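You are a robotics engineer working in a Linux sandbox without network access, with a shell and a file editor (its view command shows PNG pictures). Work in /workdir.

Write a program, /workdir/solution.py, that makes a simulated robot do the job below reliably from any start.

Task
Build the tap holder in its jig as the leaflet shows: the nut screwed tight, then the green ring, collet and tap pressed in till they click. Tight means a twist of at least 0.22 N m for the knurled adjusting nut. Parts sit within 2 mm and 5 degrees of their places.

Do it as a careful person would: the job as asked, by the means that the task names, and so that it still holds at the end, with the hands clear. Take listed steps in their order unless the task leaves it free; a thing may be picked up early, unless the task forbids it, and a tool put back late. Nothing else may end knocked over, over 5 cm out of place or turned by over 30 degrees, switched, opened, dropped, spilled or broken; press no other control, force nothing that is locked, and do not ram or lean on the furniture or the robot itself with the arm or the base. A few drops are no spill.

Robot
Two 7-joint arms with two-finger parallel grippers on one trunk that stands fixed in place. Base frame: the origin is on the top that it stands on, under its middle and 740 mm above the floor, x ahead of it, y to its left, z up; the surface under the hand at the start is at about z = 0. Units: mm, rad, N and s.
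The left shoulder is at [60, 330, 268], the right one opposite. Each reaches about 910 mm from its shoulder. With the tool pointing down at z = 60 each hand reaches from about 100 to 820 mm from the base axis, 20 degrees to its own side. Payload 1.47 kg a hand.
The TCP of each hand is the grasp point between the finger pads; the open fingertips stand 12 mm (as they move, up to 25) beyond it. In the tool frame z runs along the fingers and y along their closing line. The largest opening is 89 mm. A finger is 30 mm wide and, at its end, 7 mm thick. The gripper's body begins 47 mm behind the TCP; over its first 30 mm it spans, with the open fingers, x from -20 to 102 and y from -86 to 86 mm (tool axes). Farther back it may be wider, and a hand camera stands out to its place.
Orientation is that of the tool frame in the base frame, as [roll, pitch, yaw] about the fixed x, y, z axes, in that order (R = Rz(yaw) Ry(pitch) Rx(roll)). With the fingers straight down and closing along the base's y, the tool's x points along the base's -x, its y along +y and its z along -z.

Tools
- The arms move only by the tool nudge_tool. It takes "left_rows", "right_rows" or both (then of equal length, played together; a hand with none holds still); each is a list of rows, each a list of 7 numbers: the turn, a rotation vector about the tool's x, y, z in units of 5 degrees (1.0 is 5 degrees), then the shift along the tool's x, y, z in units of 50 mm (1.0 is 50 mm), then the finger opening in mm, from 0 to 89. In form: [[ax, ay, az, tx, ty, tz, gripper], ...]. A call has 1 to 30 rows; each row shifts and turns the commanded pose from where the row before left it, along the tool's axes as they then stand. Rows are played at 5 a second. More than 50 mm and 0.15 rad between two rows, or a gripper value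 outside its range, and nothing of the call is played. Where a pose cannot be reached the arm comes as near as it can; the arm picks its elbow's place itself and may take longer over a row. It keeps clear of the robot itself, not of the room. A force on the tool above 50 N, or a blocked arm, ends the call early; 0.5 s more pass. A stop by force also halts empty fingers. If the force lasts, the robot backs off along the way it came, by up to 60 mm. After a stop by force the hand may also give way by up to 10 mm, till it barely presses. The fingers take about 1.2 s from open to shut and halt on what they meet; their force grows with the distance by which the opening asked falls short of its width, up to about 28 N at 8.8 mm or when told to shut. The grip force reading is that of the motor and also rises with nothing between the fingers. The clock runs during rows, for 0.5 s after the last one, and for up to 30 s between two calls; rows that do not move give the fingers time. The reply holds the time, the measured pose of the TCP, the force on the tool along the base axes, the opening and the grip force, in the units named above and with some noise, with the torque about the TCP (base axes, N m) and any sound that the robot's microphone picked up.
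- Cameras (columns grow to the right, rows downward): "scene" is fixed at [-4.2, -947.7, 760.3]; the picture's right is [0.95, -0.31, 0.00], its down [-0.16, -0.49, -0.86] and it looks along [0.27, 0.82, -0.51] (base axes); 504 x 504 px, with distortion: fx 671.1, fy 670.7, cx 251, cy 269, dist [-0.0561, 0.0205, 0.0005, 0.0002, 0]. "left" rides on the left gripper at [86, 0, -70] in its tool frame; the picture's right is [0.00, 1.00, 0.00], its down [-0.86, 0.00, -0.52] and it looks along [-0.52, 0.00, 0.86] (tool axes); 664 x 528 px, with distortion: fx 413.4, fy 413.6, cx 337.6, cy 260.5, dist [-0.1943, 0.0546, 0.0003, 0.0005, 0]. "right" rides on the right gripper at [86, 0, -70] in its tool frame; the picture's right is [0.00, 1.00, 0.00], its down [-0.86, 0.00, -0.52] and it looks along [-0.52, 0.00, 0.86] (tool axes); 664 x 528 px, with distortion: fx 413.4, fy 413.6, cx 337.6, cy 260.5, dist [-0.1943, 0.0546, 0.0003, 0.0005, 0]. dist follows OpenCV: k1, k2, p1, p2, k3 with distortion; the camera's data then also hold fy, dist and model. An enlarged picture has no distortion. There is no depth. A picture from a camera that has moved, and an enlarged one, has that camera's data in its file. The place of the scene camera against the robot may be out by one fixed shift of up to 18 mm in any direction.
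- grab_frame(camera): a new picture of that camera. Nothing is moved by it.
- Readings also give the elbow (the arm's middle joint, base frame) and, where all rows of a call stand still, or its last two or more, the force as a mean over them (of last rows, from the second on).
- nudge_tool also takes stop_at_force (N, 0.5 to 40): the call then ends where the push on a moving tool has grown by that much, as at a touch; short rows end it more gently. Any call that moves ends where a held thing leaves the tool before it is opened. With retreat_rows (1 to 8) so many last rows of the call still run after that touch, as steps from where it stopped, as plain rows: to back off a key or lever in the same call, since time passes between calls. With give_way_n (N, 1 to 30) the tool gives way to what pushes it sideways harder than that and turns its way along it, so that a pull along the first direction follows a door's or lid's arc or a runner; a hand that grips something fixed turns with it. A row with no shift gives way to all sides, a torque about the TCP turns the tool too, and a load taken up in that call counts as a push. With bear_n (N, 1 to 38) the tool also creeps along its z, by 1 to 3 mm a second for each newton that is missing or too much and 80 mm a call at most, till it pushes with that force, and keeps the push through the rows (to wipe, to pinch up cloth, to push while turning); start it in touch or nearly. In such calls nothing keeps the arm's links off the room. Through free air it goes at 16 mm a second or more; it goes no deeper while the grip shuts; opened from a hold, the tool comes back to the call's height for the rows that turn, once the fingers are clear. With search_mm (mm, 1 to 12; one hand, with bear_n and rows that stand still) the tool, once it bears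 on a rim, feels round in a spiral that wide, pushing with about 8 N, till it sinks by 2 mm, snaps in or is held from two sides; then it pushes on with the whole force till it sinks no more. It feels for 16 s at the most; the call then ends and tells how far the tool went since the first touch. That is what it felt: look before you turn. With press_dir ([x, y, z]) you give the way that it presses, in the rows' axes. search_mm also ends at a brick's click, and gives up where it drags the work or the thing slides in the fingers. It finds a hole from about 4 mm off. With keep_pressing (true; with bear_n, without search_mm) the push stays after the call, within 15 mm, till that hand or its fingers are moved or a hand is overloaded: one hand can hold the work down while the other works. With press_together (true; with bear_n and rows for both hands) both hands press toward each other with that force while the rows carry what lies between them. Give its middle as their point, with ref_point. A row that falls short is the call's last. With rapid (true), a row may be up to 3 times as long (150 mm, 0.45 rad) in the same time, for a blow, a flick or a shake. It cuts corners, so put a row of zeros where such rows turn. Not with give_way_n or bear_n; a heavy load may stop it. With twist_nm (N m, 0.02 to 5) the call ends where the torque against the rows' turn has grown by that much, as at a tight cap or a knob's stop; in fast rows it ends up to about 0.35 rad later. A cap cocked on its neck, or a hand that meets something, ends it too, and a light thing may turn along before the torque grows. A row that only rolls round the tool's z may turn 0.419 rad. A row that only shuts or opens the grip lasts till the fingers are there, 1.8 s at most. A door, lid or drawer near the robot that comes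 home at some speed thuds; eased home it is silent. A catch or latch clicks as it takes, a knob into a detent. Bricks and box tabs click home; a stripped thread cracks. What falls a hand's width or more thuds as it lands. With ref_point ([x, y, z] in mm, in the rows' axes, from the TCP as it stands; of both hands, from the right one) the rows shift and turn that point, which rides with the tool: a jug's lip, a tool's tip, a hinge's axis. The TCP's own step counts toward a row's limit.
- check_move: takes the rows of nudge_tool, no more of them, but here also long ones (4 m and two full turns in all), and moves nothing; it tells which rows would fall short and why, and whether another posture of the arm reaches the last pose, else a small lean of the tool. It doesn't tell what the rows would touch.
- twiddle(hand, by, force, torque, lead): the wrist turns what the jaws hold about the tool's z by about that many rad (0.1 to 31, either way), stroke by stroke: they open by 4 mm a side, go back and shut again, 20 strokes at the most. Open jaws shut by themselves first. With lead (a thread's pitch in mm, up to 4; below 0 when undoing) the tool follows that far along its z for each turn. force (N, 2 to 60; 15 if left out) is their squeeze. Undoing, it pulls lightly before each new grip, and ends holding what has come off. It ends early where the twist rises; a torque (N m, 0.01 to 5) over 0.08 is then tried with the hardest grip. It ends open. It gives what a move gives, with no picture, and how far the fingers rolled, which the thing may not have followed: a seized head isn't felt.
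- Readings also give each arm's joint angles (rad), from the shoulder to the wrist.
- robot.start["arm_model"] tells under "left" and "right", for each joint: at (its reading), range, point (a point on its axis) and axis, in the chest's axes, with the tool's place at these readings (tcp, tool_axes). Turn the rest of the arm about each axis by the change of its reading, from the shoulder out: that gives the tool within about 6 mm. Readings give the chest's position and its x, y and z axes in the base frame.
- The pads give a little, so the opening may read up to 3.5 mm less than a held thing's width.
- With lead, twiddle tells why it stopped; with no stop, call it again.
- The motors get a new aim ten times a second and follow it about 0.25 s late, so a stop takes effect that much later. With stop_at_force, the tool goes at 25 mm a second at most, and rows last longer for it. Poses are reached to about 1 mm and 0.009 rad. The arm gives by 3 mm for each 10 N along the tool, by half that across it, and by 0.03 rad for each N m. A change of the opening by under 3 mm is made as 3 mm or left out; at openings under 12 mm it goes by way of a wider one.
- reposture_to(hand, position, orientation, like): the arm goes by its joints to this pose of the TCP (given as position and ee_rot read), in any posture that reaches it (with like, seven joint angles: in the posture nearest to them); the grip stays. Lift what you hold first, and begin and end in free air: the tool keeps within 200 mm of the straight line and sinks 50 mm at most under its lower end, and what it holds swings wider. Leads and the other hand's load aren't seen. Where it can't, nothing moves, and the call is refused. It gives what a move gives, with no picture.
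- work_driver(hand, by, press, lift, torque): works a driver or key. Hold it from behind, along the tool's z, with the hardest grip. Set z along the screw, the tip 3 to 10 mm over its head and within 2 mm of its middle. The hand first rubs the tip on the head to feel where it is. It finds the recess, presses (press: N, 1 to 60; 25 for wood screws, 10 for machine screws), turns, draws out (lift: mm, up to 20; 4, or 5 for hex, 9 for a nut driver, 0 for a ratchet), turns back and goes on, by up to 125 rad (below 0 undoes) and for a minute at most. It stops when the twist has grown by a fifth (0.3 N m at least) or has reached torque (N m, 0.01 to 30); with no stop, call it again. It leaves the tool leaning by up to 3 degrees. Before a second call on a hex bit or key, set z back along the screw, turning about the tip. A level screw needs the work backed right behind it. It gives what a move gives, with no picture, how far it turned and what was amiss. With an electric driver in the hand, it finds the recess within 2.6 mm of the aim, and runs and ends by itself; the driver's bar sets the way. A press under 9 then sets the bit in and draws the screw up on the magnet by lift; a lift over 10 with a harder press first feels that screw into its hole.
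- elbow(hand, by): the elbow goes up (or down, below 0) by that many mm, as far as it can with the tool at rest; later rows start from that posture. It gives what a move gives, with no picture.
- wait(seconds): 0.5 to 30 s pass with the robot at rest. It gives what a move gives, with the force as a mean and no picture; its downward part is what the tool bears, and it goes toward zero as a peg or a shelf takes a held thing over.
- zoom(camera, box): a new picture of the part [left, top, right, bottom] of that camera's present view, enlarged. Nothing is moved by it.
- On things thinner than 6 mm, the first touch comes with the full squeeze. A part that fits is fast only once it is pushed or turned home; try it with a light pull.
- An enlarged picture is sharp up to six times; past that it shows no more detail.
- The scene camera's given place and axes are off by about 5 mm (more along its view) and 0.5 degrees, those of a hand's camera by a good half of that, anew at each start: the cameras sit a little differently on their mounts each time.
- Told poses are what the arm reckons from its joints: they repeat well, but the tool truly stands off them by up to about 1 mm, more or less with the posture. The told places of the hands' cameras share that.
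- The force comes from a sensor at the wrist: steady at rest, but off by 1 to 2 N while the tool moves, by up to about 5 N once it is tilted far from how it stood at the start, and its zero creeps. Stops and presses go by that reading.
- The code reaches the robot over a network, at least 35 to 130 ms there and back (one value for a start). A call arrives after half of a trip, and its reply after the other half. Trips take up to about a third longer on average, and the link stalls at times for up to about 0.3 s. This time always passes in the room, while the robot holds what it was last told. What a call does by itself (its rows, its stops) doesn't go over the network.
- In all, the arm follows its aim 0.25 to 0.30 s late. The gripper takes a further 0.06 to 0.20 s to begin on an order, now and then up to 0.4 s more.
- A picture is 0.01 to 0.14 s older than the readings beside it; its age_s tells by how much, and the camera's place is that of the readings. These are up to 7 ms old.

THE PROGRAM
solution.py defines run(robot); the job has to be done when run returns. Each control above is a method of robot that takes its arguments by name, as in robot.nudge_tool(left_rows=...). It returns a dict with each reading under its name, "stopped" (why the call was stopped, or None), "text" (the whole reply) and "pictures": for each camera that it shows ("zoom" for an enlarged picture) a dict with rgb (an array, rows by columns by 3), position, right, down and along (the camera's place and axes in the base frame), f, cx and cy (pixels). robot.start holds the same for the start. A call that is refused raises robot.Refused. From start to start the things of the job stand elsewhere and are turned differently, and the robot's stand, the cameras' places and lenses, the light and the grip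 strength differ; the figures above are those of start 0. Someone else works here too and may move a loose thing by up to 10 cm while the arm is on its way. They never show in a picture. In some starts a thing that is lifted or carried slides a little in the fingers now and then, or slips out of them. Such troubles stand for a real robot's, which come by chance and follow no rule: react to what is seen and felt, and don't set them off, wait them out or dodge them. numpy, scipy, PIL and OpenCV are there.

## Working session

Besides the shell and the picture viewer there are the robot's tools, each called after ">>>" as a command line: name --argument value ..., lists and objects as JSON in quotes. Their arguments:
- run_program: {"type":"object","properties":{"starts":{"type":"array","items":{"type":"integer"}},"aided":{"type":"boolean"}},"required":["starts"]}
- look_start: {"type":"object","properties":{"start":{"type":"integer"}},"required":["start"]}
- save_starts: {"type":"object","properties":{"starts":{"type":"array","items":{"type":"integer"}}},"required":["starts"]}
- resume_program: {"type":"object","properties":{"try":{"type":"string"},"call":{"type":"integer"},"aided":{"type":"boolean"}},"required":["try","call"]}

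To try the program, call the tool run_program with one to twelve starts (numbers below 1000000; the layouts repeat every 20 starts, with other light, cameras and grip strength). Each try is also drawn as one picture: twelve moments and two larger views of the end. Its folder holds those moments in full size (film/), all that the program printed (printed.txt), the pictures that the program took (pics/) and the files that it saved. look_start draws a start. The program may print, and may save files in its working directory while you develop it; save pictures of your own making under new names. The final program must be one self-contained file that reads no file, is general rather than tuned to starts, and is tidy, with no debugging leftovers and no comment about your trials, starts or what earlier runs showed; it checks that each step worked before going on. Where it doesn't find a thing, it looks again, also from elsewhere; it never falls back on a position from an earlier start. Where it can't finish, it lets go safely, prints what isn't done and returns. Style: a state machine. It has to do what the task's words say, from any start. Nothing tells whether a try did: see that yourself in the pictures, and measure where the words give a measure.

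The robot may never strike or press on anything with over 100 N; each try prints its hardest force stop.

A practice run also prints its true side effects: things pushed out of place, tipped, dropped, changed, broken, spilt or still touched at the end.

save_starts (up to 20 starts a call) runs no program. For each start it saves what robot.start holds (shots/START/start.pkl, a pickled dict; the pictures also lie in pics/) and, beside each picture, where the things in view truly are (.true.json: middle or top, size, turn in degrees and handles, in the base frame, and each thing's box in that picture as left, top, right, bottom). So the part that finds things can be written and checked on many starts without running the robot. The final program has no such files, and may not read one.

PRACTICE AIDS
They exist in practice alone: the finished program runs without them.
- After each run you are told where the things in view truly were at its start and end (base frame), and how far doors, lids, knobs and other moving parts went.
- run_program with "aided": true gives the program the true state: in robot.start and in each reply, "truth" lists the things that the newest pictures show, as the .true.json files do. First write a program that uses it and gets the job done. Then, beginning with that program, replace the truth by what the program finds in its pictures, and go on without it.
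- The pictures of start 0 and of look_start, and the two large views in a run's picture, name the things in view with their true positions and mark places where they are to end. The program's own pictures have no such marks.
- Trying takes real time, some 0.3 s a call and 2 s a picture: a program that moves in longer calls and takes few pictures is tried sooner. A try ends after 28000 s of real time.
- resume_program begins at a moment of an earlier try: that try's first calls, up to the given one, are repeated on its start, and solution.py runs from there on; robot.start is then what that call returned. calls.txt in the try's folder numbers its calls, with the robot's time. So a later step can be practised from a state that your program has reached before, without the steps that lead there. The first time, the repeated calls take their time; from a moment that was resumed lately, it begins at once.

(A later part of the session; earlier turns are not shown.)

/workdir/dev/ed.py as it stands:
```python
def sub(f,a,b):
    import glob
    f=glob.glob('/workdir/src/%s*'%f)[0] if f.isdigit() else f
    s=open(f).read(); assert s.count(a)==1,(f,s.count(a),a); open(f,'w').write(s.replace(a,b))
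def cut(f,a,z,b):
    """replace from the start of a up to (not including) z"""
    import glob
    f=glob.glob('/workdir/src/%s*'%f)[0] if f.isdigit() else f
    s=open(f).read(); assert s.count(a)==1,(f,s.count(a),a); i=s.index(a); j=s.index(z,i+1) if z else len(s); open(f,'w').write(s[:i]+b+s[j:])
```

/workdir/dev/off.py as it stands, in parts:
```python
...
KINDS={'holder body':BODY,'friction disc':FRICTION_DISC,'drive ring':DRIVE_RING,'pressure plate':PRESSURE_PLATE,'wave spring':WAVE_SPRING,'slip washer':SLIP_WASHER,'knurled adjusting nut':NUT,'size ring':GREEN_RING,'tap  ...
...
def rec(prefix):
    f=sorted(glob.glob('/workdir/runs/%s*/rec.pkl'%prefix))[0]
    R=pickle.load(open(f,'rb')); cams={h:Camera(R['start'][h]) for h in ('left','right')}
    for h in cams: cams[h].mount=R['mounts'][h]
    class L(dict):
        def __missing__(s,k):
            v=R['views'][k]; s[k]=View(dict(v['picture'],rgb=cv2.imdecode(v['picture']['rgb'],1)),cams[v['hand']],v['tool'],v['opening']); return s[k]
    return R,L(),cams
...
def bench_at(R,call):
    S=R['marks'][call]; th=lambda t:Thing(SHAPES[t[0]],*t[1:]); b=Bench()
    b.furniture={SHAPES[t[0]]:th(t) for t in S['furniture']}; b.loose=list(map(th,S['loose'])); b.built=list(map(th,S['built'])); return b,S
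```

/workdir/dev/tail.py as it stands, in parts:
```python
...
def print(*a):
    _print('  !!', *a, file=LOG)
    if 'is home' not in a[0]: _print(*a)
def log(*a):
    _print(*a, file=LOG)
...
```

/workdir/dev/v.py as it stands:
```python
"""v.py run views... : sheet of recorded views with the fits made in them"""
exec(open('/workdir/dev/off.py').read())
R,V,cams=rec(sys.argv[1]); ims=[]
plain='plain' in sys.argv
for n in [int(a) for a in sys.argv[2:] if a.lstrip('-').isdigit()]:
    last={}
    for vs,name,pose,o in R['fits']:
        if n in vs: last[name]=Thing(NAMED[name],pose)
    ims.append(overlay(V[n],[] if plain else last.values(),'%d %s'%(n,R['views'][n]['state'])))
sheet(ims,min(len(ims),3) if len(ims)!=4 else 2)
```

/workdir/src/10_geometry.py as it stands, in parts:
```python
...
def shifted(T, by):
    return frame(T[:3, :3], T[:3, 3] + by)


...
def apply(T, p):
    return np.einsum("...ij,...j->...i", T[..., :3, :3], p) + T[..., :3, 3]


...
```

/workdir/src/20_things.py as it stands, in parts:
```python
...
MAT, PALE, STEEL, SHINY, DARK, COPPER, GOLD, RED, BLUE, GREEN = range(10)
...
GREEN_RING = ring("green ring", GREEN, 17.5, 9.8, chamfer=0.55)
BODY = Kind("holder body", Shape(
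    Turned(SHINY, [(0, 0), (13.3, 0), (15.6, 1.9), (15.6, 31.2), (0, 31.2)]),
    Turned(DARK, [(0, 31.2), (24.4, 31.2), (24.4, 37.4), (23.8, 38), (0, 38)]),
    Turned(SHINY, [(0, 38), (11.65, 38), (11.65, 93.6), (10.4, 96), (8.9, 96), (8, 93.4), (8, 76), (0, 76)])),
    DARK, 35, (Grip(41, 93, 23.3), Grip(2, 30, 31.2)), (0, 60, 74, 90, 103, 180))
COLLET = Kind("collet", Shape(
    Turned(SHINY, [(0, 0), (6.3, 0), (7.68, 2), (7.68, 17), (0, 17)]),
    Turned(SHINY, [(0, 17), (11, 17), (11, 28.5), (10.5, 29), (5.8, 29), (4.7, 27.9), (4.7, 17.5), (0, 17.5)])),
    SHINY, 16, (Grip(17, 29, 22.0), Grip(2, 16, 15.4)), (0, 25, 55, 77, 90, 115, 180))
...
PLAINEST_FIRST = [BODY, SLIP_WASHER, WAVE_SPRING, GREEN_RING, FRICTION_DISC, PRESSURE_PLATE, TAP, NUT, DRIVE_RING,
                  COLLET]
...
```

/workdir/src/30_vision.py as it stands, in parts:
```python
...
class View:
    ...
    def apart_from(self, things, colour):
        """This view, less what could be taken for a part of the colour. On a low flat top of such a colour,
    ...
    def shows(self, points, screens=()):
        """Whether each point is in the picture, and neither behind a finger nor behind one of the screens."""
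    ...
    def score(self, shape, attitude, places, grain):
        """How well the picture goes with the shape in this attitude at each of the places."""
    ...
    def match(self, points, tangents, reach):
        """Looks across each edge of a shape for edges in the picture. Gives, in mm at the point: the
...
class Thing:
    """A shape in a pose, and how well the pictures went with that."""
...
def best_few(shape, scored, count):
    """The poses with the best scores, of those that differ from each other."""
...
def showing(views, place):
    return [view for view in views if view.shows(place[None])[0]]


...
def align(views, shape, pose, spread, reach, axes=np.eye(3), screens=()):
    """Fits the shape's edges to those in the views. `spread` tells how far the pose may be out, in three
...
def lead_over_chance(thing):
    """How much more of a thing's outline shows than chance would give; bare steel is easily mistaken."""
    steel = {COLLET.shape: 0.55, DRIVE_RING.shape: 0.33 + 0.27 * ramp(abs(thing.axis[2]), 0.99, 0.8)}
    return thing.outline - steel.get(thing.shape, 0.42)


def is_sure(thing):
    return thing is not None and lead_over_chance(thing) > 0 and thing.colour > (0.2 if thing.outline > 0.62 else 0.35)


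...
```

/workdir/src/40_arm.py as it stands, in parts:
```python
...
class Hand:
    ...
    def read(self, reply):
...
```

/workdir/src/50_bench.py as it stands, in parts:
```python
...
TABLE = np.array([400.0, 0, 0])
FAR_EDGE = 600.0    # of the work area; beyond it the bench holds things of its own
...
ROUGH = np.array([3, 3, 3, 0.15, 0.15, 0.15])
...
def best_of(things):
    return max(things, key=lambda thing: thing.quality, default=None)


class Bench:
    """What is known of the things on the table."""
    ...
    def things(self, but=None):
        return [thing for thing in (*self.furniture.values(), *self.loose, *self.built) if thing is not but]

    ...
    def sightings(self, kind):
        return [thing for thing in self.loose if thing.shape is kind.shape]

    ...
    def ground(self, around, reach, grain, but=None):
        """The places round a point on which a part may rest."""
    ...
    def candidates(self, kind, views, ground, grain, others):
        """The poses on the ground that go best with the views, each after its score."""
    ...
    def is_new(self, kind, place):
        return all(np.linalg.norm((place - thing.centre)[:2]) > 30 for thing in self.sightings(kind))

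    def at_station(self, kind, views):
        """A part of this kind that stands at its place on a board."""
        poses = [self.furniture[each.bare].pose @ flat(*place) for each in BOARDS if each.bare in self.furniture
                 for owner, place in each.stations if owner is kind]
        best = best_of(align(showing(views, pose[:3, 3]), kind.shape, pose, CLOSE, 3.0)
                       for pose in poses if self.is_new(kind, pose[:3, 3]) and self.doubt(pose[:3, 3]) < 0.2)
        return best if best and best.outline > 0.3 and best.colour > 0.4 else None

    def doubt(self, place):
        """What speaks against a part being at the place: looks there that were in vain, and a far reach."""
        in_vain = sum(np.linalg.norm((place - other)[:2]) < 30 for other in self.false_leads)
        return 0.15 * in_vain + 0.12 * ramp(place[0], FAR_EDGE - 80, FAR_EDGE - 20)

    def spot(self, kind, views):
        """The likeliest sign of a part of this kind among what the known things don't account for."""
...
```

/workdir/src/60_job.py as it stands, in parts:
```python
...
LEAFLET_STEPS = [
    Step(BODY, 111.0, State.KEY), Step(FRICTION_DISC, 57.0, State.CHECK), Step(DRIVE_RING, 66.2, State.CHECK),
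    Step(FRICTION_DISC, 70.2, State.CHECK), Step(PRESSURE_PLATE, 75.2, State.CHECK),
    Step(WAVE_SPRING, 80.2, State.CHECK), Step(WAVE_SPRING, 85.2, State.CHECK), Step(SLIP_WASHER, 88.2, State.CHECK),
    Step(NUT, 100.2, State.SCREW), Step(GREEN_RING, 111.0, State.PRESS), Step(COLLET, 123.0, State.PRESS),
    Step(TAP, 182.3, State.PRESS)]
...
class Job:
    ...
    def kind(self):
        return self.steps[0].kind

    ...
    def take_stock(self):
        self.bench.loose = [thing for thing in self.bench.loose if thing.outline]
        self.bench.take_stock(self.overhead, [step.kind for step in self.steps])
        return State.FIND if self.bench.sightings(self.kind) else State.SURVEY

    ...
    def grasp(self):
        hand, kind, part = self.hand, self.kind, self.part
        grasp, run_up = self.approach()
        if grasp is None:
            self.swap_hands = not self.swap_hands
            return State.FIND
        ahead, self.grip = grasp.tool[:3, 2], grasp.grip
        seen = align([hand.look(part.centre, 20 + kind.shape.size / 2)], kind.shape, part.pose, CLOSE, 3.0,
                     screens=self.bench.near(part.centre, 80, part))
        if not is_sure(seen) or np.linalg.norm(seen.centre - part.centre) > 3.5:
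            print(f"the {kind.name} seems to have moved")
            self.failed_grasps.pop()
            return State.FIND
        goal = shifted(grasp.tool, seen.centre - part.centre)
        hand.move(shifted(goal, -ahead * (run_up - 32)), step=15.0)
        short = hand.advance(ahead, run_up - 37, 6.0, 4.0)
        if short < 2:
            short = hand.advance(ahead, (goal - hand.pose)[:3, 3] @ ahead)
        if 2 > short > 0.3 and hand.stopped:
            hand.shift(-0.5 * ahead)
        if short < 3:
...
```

View /workdir/view/a.png

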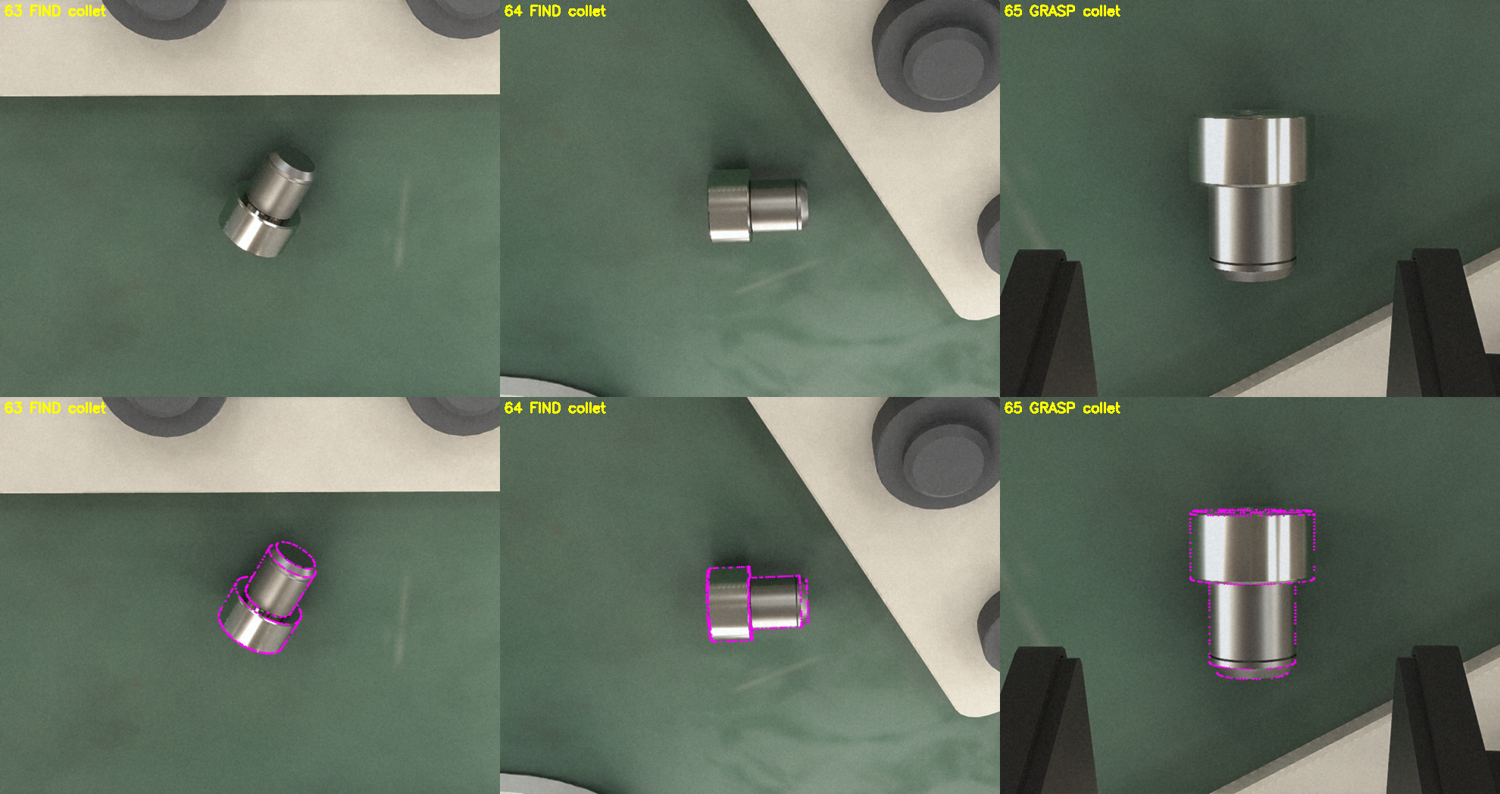

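```bash
cd /workdir && cat > dev/t_stat.py <<'E'
import re,glob,sys,numpy as np,collections
np.set_printoptions(precision=2,suppress=True,linewidth=200)
ok=collections.defaultdict(list); no=collections.defaultdict(list); ver=collections.defaultdict(list)
for f in [g for a in sys.argv[1:] for g in sorted(glob.glob('/workdir/runs/%s*/log.txt'%a))]:
    L=open(f).read().split('\n'); st=None
    for i,l in enumerate(L):
        m=re.match(r'== (\w+) (.*) call',l)
        if m: st,kind=m[1],m[2]; first=True
        m=re.match(r'\s+fit (.*?) \[(.*?)\].*\((\S+) (\S+)\) moved \[(.*)\]',l)
        if m and first and m[1]==kind:
            first=False; o,c=float(m[3]),float(m[4])
            if st=='FIND': (no if 'None' in L[i+1] else ok)[kind].append((o,c,f[14:26]))
            if st=='GRASP': ver[kind].append((o,c,np.linalg.norm(np.array(m[5].split(),float)),f[14:26]))
for k in ok:
    print(k); print('   ok  ',np.array(sorted(x[0] for x in ok[k]))[:8],'n',len(ok[k]),'col',np.array(sorted(x[1] for x in ok[k]))[:4])
    print('   no  ',[x[:2] for x in sorted(no[k])[::-1][:8]])
    print('   ver ',[(x[0],x[1],round(x[2],1)) for x in sorted(ver[k])[:7]],'far',np.array(sorted(x[2] for x in ver[k]))[-4:])
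E
python3 dev/t_stat.py 025 028 030 | sed 's/np.float64//g'
```

```text
holder body
   ok   [0.65 0.66 0.68 0.68 0.7  0.7  0.71 0.71] n 32 col [0.52 0.55 0.57 0.58]
   no   [(0.14, 0.7), (0.14, 0.65), (0.11, 0.63), (0.07, 0.12)]
   ver  [(0.11, 0.24, (1.8)), (0.65, 0.84, (0.6)), (0.66, 0.72, (0.3)), (0.69, 0.76, (0.3)), (0.7, 0.77, (0.3)), (0.71, 0.68, (0.6)), (0.72, 0.7, (0.9))] far [0.89 1.33 1.64 1.84]
friction disc
   ok   [0.71 0.74 0.75 0.76 0.76 0.76 0.77 0.78] n 46 col [0.87 0.89 0.89 0.9 ]
   no   []
   ver  [(0.69, 0.94, (0.6)), (0.69, 0.97, (0.4)), (0.73, 0.9, (0.1)), (0.75, 0.95, (0.2)), (0.77, 0.95, (3.2)), (0.77, 0.96, (0.4)), (0.78, 0.89, (1.1))] far [1.08 1.33 1.48 3.17]
drive ring
   ok   [0.44 0.45 0.46 0.46 0.46 0.47 0.47 0.49] n 26 col [0.99 0.99 1.   1.  ]
   no   []
   ver  [(0.37, 0.99, (0.1)), (0.37, 1.0, (0.2)), (0.37, 1.0, (0.6)), (0.43, 1.0, (0.6)), (0.47, 1.0, (0.8)), (0.48, 1.0, (0.3)), (0.49, 1.0, (0.4))] far [0.66 0.77 0.95 0.99]
pressure plate
   ok   [0.71 0.8  0.81 0.81 0.82 0.82 0.83 0.83] n 22 col [0.88 0.88 0.89 0.89]
   no   []
   ver  [(0.78, 0.9, (0.2)), (0.78, 0.95, (0.2)), (0.81, 0.92, (1.1)), (0.82, 0.9, (0.3)), (0.83, 0.86, (0.3)), (0.83, 0.89, (0.5)), (0.83, 0.91, (0.2))] far [0.55 0.56 0.73 1.08]
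wave spring
   ok   [0.79 0.83 0.83 0.84 0.85 0.85 0.86 0.87] n 44 col [0.85 0.9  0.91 0.92]
   no   []
   ver  [(0.76, 0.89, (0.6)), (0.78, 0.9, (0.3)), (0.78, 0.9, (0.8)), (0.79, 0.88, (0.6)), (0.79, 0.95, (0.8)), (0.8, 0.9, (0.2)), (0.8, 0.93, (0.4))] far [0.83 0.87 0.9  1.04]
slip washer
   ok   [0.73 0.75 0.76 0.79 0.8  0.81 0.81 0.82] n 21 col [0.88 0.88 0.89 0.91]
   no   []
   ver  [(0.7, 0.88, (0.0)), (0.73, 0.91, (0.5)), (0.76, 0.93, (0.4)), (0.77, 0.91, (0.5)), (0.79, 0.93, (0.3)), (0.8, 0.9, (0.2)), (0.8, 0.95, (0.3))] far [0.67 0.7  1.01 1.06]
adjusting nut
   ok   [0.56 0.67 0.68 0.68 0.7  0.71 0.72 0.72] n 22 col [0.54 0.57 0.6  0.61]
   no   [(0.41, 0.84)]
   ver  [(0.5, 0.59, (0.7)), (0.63, 0.61, (0.7)), (0.65, 0.49, (0.3)), (0.65, 0.63, (0.1)), (0.66, 0.68, (0.3)), (0.66, 0.79, (0.5)), (0.67, 0.77, (0.7))] far [0.76 0.8  0.83 0.97]
green ring
   ok   [0.67 0.69 0.71 0.72 0.73 0.73 0.77 0.77] n 22 col [0.78 0.78 0.83 0.86]
   no   [(0.05, 0.0)]
   ver  [(0.05, 0.0, (0.2)), (0.61, 1.0, (0.3)), (0.65, 0.98, (0.9)), (0.67, 0.99, (0.6)), (0.69, 1.0, (0.3)), (0.69, 1.0, (0.5)), (0.73, 0.9, (1.1))] far [0.94 1.09 1.11 1.59]
collet
   ok   [0.58 0.59 0.6  0.6  0.61 0.61 0.61 0.62] n 66 col [0.3  0.35 0.36 0.36]
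   no   [(0.31, 1.0), (0.19, 0.65)]
   ver  [(0.06, 0.0, (0.5)), (0.41, 0.36, (0.9)), (0.42, 0.39, (1.2)), (0.43, 0.38, (0.9)), (0.44, 0.36, (0.8)), (0.44, 0.37, (0.7)), (0.44, 0.4, (1.3))] far [2.27 2.34 2.71 2.86]
tap
   ok   [0.67 0.7  0.73 0.74 0.76 0.77 0.77 0.77] n 17 col [0.83 0.86 0.86 0.86]
   no   []
   ver  [(0.69, 0.86, (0.7)), (0.73, 0.85, (0.8)), (0.75, 0.93, (0.6)), (0.76, 0.81, (0.1)), (0.76, 0.87, (0.7)), (0.76, 0.88, (0.4)), (0.77, 0.87, (0.4))] far [0.62 0.65 0.69 0.82]
```

```bash
cd /workdir && cat dev/t_false.py; (time python3 dev/t_false.py collet 030_start104 > /tmp/a.txt) 2>&1 | grep real & python3 dev/t_false.py collet 030_start100 > /tmp/b.txt; wait; tail -n 12 /tmp/a.txt /tmp/b.txt
```

```text
"""false fits of a kind in the FIND views of other parts (that part taken as unknown)"""
exec(open('/workdir/dev/off.py').read())
kind={k.name.split()[0]:k for k in PLAINEST_FIRST}[sys.argv[1]]
for f in sorted(glob.glob('/workdir/runs/%s*/rec.pkl'%sys.argv[2])):
    run=os.path.basename(os.path.dirname(f)); R,V,cams=rec(run); out=[]
    G=[(c,m) for c,m in R['marks'].items() if m['state']=='GRASP' and m['part'] is not None]
    F=[x for x in R['fits'] if len(x[0])==2]
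    for c,m in G:
        B,S=bench_at(R,c); p=B.loose[m['part']]
        if p.shape is kind.shape or B.sightings(kind) and np.linalg.norm(B.sightings(kind)[0].centre-p.centre)<110: continue
        vs=[x[0] for x in F if np.allclose(x[2],p.pose)]
        if not vs: continue
        views=[V[i] for i in vs[0]]; lead=Thing(kind.shape,flat(*(p.centre[:2]+(25,20)),10)); B.loose.append(lead)
        keep=is_sure; is_sure=lambda t:t is not None
        t=B.make_out(lead,views,30); is_sure=keep
        if t: out.append('%s %.2f/%.2f/%.0f'%(KIND_OF[p.shape].name[:3],t.outline,t.colour,np.degrees(np.arccos(abs(t.axis[2])))))
    print(run,' '.join(out))
real	0m10.638s
==> /tmp/a.txt <==
030_start104 hol 0.05/0.21/56 fri 0.12/0.84/2 dri 0.32/0.95/57 fri 0.35/0.48/70 wav 0.14/0.93/9 sli 0.31/1.00/81 adj 0.36/0.92/58 gre 0.31/0.00/53

==> /tmp/b.txt <==
030_start100 hol 0.31/0.76/88 hol 0.41/0.86/59 hol 0.05/0.17/16 fri 0.12/0.84/9 dri 0.27/1.00/86 fri 0.18/0.92/55 wav 0.31/0.72/8 sli 0.29/0.59/84 adj 0.41/0.99/61 gre 0.33/0.77/69 tap 0.36/0.96/90
```

```bash
cd /workdir && python3 dev/t_false.py collet 028 > /tmp/a.txt & cd /workdir && python3 dev/t_false.py collet 030 > /tmp/b.txt; wait; cat /tmp/a.txt /tmp/b.txt | grep -o '[a-z]* 0\.[0-9]*/[0-9.]*/[0-9]*' | sort -k2 -r | head -12; cat /tmp/a.txt /tmp/b.txt | grep -o '[a-z]* 0\.[0-9]*/' | wc -l; grep -n "holder body" runs/030_start100/log.txt | grep -v '#' | cut -c1-200 | head -30
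```

```text
gre 0.47/0.50/46
adj 0.42/0.95/62
adj 0.42/0.92/56
wav 0.42/0.52/42
adj 0.41/0.99/61
adj 0.41/0.95/61
adj 0.41/0.95/61
adj 0.41/0.90/57
hol 0.41/0.86/59
gre 0.41/0.41/32
adj 0.40/0.95/60
fri 0.40/0.52/61
169
1:== SURVEY holder body call 0 clock 0 tries 1 real 0 cpu 1
27:== CALIBRATE holder body call 21 clock 33 tries 1 real 82 cpu 19
70:== TAKE_STOCK holder body call 65 clock 103 tries 1 real 158 cpu 27
71:    spot holder body holder body [250.6 196.4  36.6] ax[0.81 0.3  0.5 ] (0.00 0.00) t6.3
74:    take_stock tap [ 342.1 -238.3   52.5] ax[-0.    0.02  1.  ] (0.59 0.89); drive ring [226.8 270.7  23.6] ax[-0.03  0.    1.  ] (0.54 1.00); holder body [250.6 196.4  36.6] ax[0.81 0.3  0.5 ] (0.
75:== FIND holder body call 65 clock 103 tries 2 real 187 cpu 41
84:      fit holder body [251.1 197.   37.4] ax[0.79 0.27 0.55] (0.14 0.70) moved [-0.07  0.26 -0.22]
86:  !! the holder body isn't where it seemed to be
92:    spot holder body holder body [225.2 213.3  24.4] ax[-0.56  0.83  0.  ] (0.00 0.00) t2.5
93:    take_stock holder body [225.2 213.3  24.4] ax[-0.56  0.83  0.  ] (0.00 0.00) t2.5
94:== FIND holder body call 80 clock 134 tries 3 real 216 cpu 46
102:      fit holder body [223.2 213.2  22.7] ax[-0.58  0.81  0.03] (0.14 0.65) moved [-0.65  0.44 -0.99]
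104:  !! the holder body isn't where it seemed to be
105:== SURVEY holder body call 89 clock 144 tries 4 real 227 cpu 48
126:== TAKE_STOCK holder body call 103 clock 166 tries 4 real 248 cpu 49
127:    spot holder body holder body [489.5 120.8  22.7] ax[ 1.   -0.01 -0.  ] (0.62 0.71) t3.2
130:== FIND holder body call 103 clock 166 tries 5 real 255 cpu 56
139:      fit holder body [489.2 120.6  23.6] ax[ 1.   -0.01  0.  ] (0.70 0.69) moved [-0.04 -0.   -0.03]
140:    make_out holder body [489.2 120.6  23.6] ax[ 1.   -0.01  0.  ] (0.70 0.69) t1.5
141:== GRASP holder body call 113 clock 187 tries 5 real 274 cpu 58
148:      fit holder body [489.4 120.6  23.9] ax[ 1.   -0.01  0.  ] (0.72 0.75) moved [0.21 0.03 0.3 ]
154:== SET_DOWN holder body call 125 clock 207 tries 5 real 291 cpu 59
166:== FIND holder body call 134 clock 220 tries 6 real 308 cpu 60
176:      fit holder body [405.8 309.1  27.8] ax[0.   0.96 0.29] (0.71 0.69) moved [0.01 0.   0.01]
177:    make_out holder body [405.8 309.1  27.8] ax[0.   0.96 0.29] (0.71 0.69) t1.3
178:== GRASP holder body call 145 clock 229 tries 6 real 320 cpu 62
185:      fit holder body [405.6 309.   27.8] ax[0.   0.96 0.29] (0.76 0.77) moved [-0.21 -0.04  0.01]
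191:== INSERT holder body call 157 clock 247 tries 6 real 334 cpu 62
199:== SET_DOWN holder body call 162 clock 254 tries 6 real 347 cpu 64
214:== FIND holder body call 174 clock 270 tries 7 real 372 cpu 65
```

```bash
cd /workdir && python3 - <<'E'
exec(open('/workdir/dev/ed.py').read())
sub('30','steel = {COLLET.shape: 0.55,','steel = {COLLET.shape: 0.52,')
sub('30','(0.2 if thing.outline > 0.62 else 0.35)','(0.2 if thing.outline > 0.55 else 0.35)')
sub('60','''        if not is_sure(seen) or np.linalg.norm(seen.centre - part.centre) > 3.5:
            print(f"the {kind.name} seems to have moved")
            self.failed_grasps.pop()
''','''        if seen.outline < 0.28 or seen.colour < 0.15 or np.linalg.norm(seen.centre - part.centre) > 3.5:
            print(f"the {kind.name} seems to have moved")
''')
E
python3 dev/v.py 030_start100 0 1 2 3 4 5 plain
```

```text
(no output)
```

View /workdir/view/a.png

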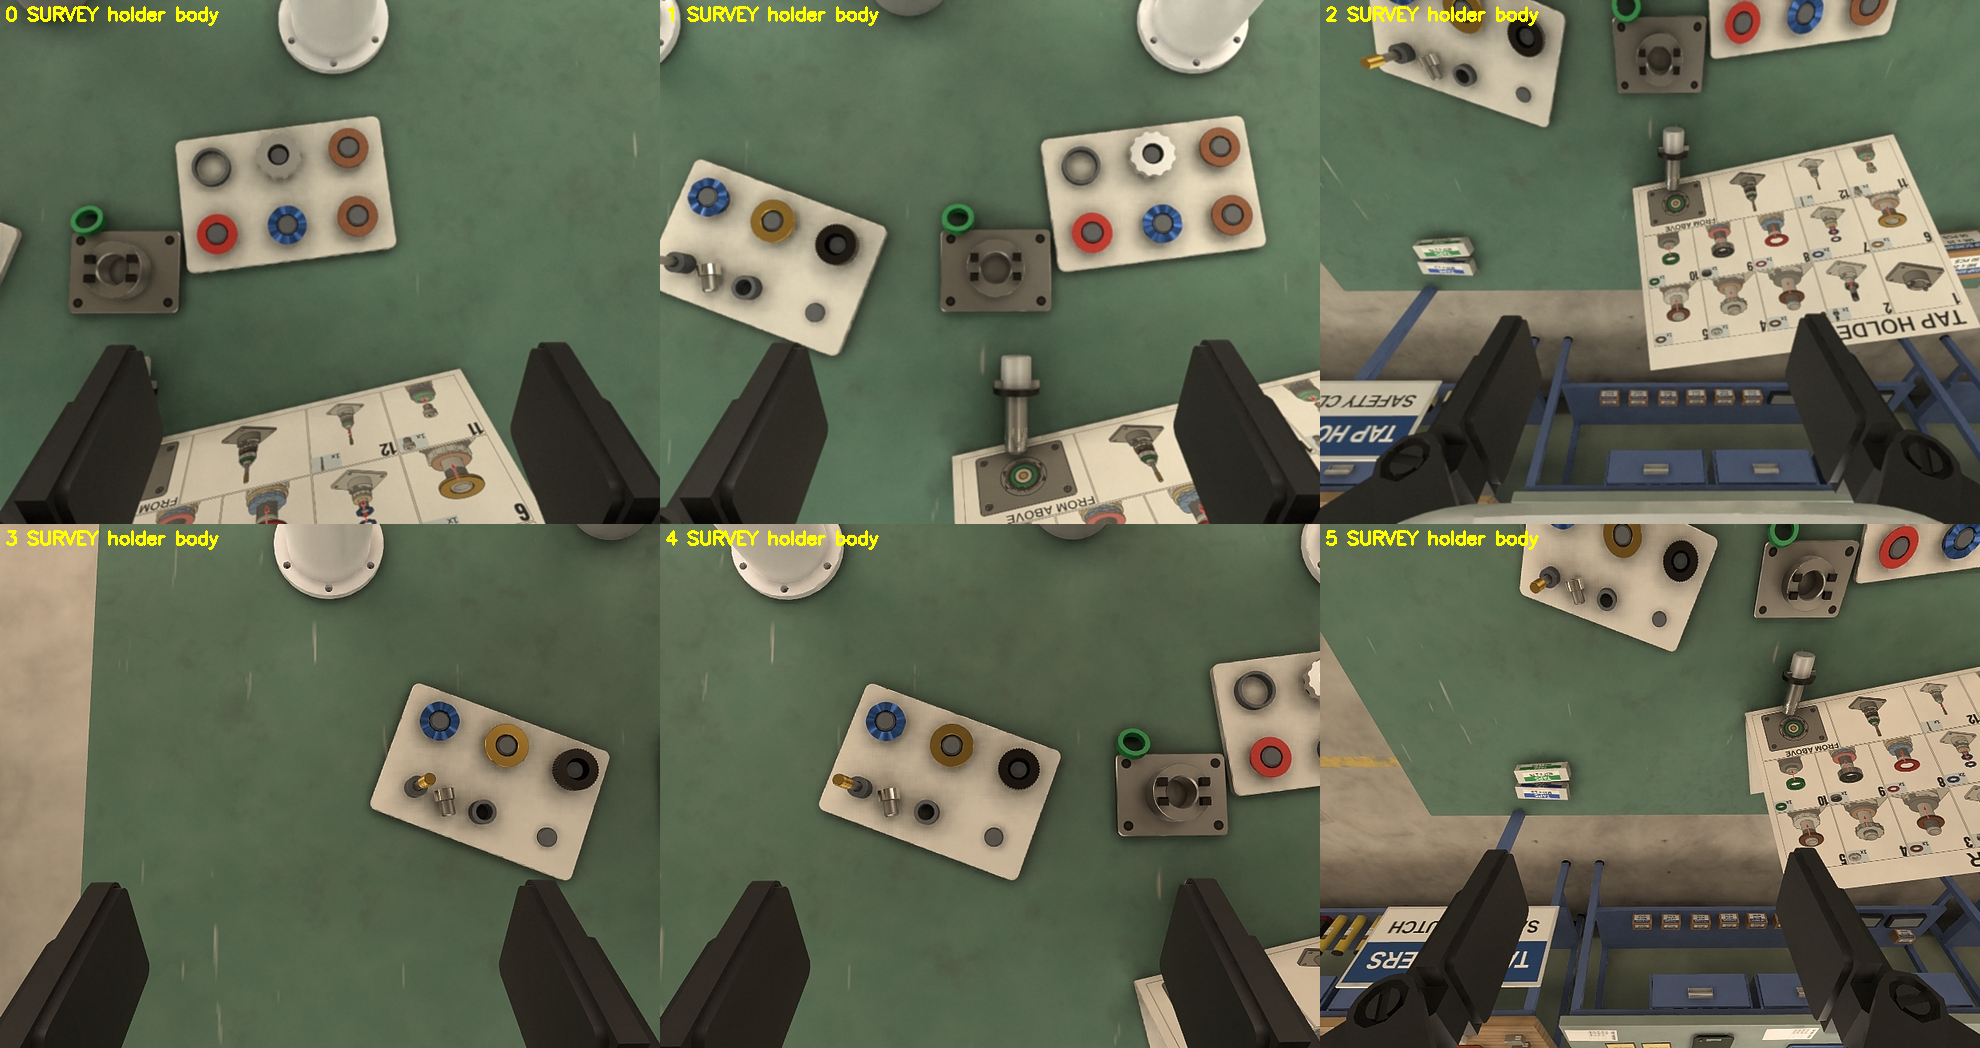

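```bash
cd /workdir && cat > /tmp/t.py <<'E'
exec(open('/workdir/dev/off.py').read())
R,V,cams=rec('030_start100'); b,S=bench_at(R,75-10)
b.take_stock([V[i] for i in (0,1,3,4)],[s.kind for s in LEAFLET_STEPS if s.kind not in (BODY,COLLET,GREEN_RING)])
views=[V[i] for i in (0,1,3,4)]; kind=BODY; others=b.things()
fresh=[v.apart_from(others,kind.colour) for v in views]
g=b.ground(np.array([478.,120,0]),(15,15),2.5); g=g[g[:,2]==0]
sc=b.candidates(kind,fresh,g,2.5,others)
for s,p in sc[:3]:
    t=Thing(kind.shape,p); print(round(s,2),t.centre,t.axis,[(bool(v.shows(apply(p,Z*35)[None])[0]),round(float(v.score(kind.shape,shifted(p,-apply(p,Z*35)),apply(p,Z*35)[None],2.5)[0]),2)) for v in fresh])
g=b.ground(TABLE,(330,550),2.5)
sc=b.candidates(kind,fresh,g[g[:,0]<600],2.5,others)
for s,p in sc[:6]: t=Thing(kind.shape,p); print(round(s,2),t.centre,t.axis)
E
python3 /tmp/t.py
```

```text
0.57 [491.  122.5  24.4] [1. 0. 0.] [(False, -0.01), (True, 0.74), (False, 0.0), (False, 0.0)]
0.54 [485.6  118.65  21.61] [ 0.97 -0.1  -0.22] [(False, 0.01), (True, 0.71), (False, 0.0), (False, -0.0)]
0.54 [488.43 118.66  24.4 ] [ 0.99 -0.1   0.  ] [(False, -0.01), (True, 0.71), (False, 0.0), (False, 0.0)]
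0.56 [490.5 122.5  24.4] [1. 0. 0.]
0.55 [485.23 114.84  24.4 ] [ 0.98 -0.2   0.  ]
0.54 [487.93 118.66  24.4 ] [ 0.99 -0.1   0.  ]
0.49 [ 372.5 -160.    48. ] [0. 0. 1.]
0.48 [ 372.5 -160.    48. ] [ 0.  0. -1.]
0.48 [242.5 270.   48. ] [ 0.  0. -1.]
```

```bash
cd /workdir && cat > /tmp/t.py <<'E'
exec(open('/workdir/dev/off.py').read())
R,V,cams=rec('030_start100'); b,S=bench_at(R,65)
views=[V[i] for i in (0,1,3,4)]; wanted=[s.kind for s in LEAFLET_STEPS]
for kind in PLAINEST_FIRST:
    for _ in range(wanted.count(kind)):
        l=b.at_station(kind,views); b.loose+=[l] if l else []; print(kind.name,l and l.centre)
kind=BODY; others=b.things()
fresh=[v.apart_from(others,kind.colour) for v in views]
g=b.ground(TABLE,(330,550),2.5)
sc=b.candidates(kind,fresh,g[g[:,0]<600],2.5,others)
for s,p in sc[:6]: t=Thing(kind.shape,p); print(round(s,2),t.centre,t.axis)
t=b.spot(kind,views); print(t.centre,t.outline)
E
python3 /tmp/t.py; sed -n 70,75p runs/030_start100/log.txt | cut -c1-400
```

```text
holder body None
slip washer None
wave spring None
wave spring None
green ring None
friction disc None
friction disc None
pressure plate None
tap None
adjusting nut None
drive ring None
collet None
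0.56 [490.5 122.5  24.4] [1. 0. 0.]
0.55 [485.23 114.84  24.4 ] [ 0.98 -0.2   0.  ]
0.54 [487.93 118.66  24.4 ] [ 0.99 -0.1   0.  ]
0.49 [ 372.5 -160.    48. ] [0. 0. 1.]
0.48 [ 372.5 -160.    48. ] [ 0.  0. -1.]
0.48 [242.5 270.   48. ] [ 0.  0. -1.]
[489.33 120.59  24.45] 0.6641890428683381
== TAKE_STOCK holder body call 65 clock 103 tries 1 real 158 cpu 27
    spot holder body holder body [250.6 196.4  36.6] ax[0.81 0.3  0.5 ] (0.00 0.00) t6.3
    spot green ring green ring [294.2  58.7   9.8] ax[-0.36  0.01  0.93] (0.88 0.96) t2.7
    spot collet collet [ 365.  -207.5   24.5] ax[ 0.  0. -1.] (0.00 0.00) t3.9
    take_stock tap [ 342.1 -238.3   52.5] ax[-0.    0.02  1.  ] (0.59 0.89); drive ring [226.8 270.7  23.6] ax[-0.03  0.    1.  ] (0.54 1.00); holder body [250.6 196.4  36.6] ax[0.81 0.3  0.5 ] (0.00 0.00); collet [ 365.  -207.5   24.5] ax[ 0.  0. -1.] (0.00 0.00) t13.3
== FIND holder body call 65 clock 103 tries 2 real 187 cpu 41
```

```bash
cd /workdir && sed -i "s/b,S=bench_at(R,65)/b,S=bench_at(R,65); b.loose=[]/; s/; print(kind.name,l and l.centre)//" /tmp/t.py && cat >> /tmp/t.py <<'E'
s,p=sc[0]; m=apply(p,Z*35)
print([(bool(v.shows(m[None])[0]),round(float(v.score(kind.shape,shifted(p,-m),m[None],2.5)[0]),2)) for v in fresh])
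E
python3 /tmp/t.py
```

```text
0.56 [490.5 122.5  24.4] [1. 0. 0.]
0.55 [485.23 114.84  24.4 ] [ 0.98 -0.2   0.  ]
0.54 [487.93 118.66  24.4 ] [ 0.99 -0.1   0.  ]
0.54 [250.55 196.42  36.56] [0.81 0.3  0.5 ]
0.53 [251.26 192.5   36.56] [0.87 0.   0.5 ]
0.53 [250.02 197.64  36.56] [0.77 0.4  0.5 ]
[489.33 120.59  24.45] 0.6641890428683381
[(False, -0.01), (True, 0.76), (False, 0.0), (False, 0.0)]
```

```bash
cd /workdir && cat > dev/t_spot2.py <<'E'
exec(open('/workdir/dev/off.py').read())
if sys.argv[1]=='new':
  def spot(self, kind, views):
        others = self.things()
        fresh = [view.apart_from(others, kind.colour) for view in views]
        ground = self.ground(TABLE, (330, 550), 2.5)
        scored = self.candidates(kind, fresh, ground[ground[:, 0] < FAR_EDGE], 2.5, others)
        things = [(score, Thing(kind.shape, pose)) for score, pose in scored if score > 0.35]
        things = [(score - self.doubt(t.centre), t) for score, t in things if self.is_new(kind, t.centre)]
        fits = [align(showing(views, apply(pose, kind.shape.middle)), kind.shape, pose, ROUGH, 3.5)
                for pose in best_few(kind.shape, [(score, t.pose) for score, t in things], 12)]
        best = best_of(fit for fit in fits if is_sure(fit) and fit.outline - self.doubt(fit.centre) > 0.55)
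        score, lead = max(things, key=lambda s: s[0], default=(0, None))
        return best or (lead if score > (0.35 if kind.colour == SHINY else 0.5) else None)
  Bench.spot=spot
for a in sys.argv[2:]:
  for f in sorted(glob.glob('/workdir/runs/%s*/rec.pkl'%a)):
    run=os.path.basename(os.path.dirname(f)); R,V,cams=rec(run)
    c=min(c for c,m in R['marks'].items() if m['state']=='FIND'); b,S=bench_at(R,c); b.loose=[]
    views=[V[i] for i in (0,1,3,4)]; t0=time.time(); b.take_stock(views,[s.kind for s in LEAFLET_STEPS])
    T={}
    for i in range(6):
        for t in R['views'][i]['truth'] or []: T.setdefault(t['name'],t)
    out=[]
    for n in 'holder body','size ring','tap collet':
        s=b.sightings(KINDS[n]); out.append('%s %s'%(n.split()[1],'none' if not s else '%.0f(%.2f)'%(np.linalg.norm(s[0].centre-T[n]['centre']),s[0].outline) if n in T else '?'))
    print(run,*out,'t%.0f'%(time.time()-t0),flush=True)
E
python3 dev/t_spot2.py old 025 028 030 > /tmp/a.txt & python3 dev/t_spot2.py new 025 028 030 > /tmp/b.txt; wait; paste /tmp/a.txt <(cut -d' ' -f2- /tmp/b.txt)
```

```text
025_start61 body 1(0.71) ring 2(0.85) collet 11(0.00) t12	body 1(0.71) ring 2(0.85) collet 11(0.00) t12
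025_start65 body 1(0.70) ring 1(0.79) collet 3(0.00) t11	body 1(0.70) ring 1(0.79) collet 3(0.00) t12
025_start67 body 2(0.70) ring 3(0.82) collet 9(0.00) t11	body 2(0.70) ring 3(0.82) collet 9(0.00) t12
025_start68 body 1(0.76) ring 1(0.89) collet 8(0.00) t10	body 1(0.76) ring 1(0.89) collet 8(0.00) t12
025_start69 body 1(0.84) ring 0(0.81) collet 3(0.00) t10	body 1(0.84) ring 0(0.81) collet 3(0.00) t11
025_start72 body 1(0.67) ring 1(0.78) collet 12(0.00) t11	body 1(0.67) ring 1(0.78) collet 12(0.00) t12
025_start73 body 1(0.70) ring 1(0.88) collet 1(0.70) t10	body 1(0.70) ring 1(0.88) collet 1(0.70) t12
028_start65 body 1(0.70) ring 1(0.77) collet 3(0.00) t12	body 1(0.70) ring 1(0.77) collet 3(0.00) t12
028_start67 body 3(0.71) ring 2(0.82) collet 9(0.00) t10	body 3(0.71) ring 2(0.81) collet 9(0.00) t12
028_start72 body 0(0.66) ring 1(0.78) collet 9(0.00) t12	body 0(0.66) ring 1(0.78) collet 9(0.00) t12
028_start73 body 1(0.70) ring 2(0.88) collet 1(0.69) t10	body 1(0.70) ring 2(0.88) collet 1(0.69) t14
028_start74 body 1(0.76) ring 1(0.71) collet 15(0.00) t13	body 1(0.76) ring 1(0.71) collet 15(0.00) t12
028_start76 body 2(0.65) ring 0(0.79) collet 2(0.00) t11	body 2(0.65) ring 0(0.79) collet 2(0.00) t11
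028_start80 body 251(0.00) ring 1(0.80) collet 340(0.00) t11	body 251(0.00) ring 1(0.80) collet 340(0.00) t11
028_start82 body 1(0.74) ring 1(0.83) collet 11(0.00) t10	body 1(0.74) ring 1(0.83) collet 11(0.00) t12
030_start100 body 1(0.66) ring 1(0.88) collet 8(0.00) t11	body 1(0.66) ring 1(0.88) collet 1(0.59) t12
030_start101 body 1(0.77) ring 2(0.89) collet 11(0.00) t11	body 1(0.77) ring 2(0.89) collet 3(0.63) t11
030_start103 body 1(0.71) ring 1(0.84) collet 12(0.00) t11	body 1(0.71) ring 1(0.84) collet 12(0.00) t12
030_start104 body 1(0.70) ring 1(0.80) collet 2(0.00) t10	body 1(0.70) ring 1(0.80) collet 2(0.00) t12
030_start106 body 2(0.70) ring 3(0.73) collet 2(0.00) t11	body 2(0.70) ring 3(0.73) collet 2(0.00) t11
030_start109 body 2(0.84) ring 2(0.87) collet 3(0.00) t10	body 2(0.84) ring 2(0.87) collet 3(0.00) t11
030_start110 body 0(0.75) ring 1(0.79) collet 16(0.00) t10	body 0(0.75) ring 1(0.79) collet 16(0.00) t12
030_start111 body 1(0.67) ring 1(0.85) collet 9(0.00) t11	body 1(0.67) ring 1(0.85) collet 9(0.00) t11
```

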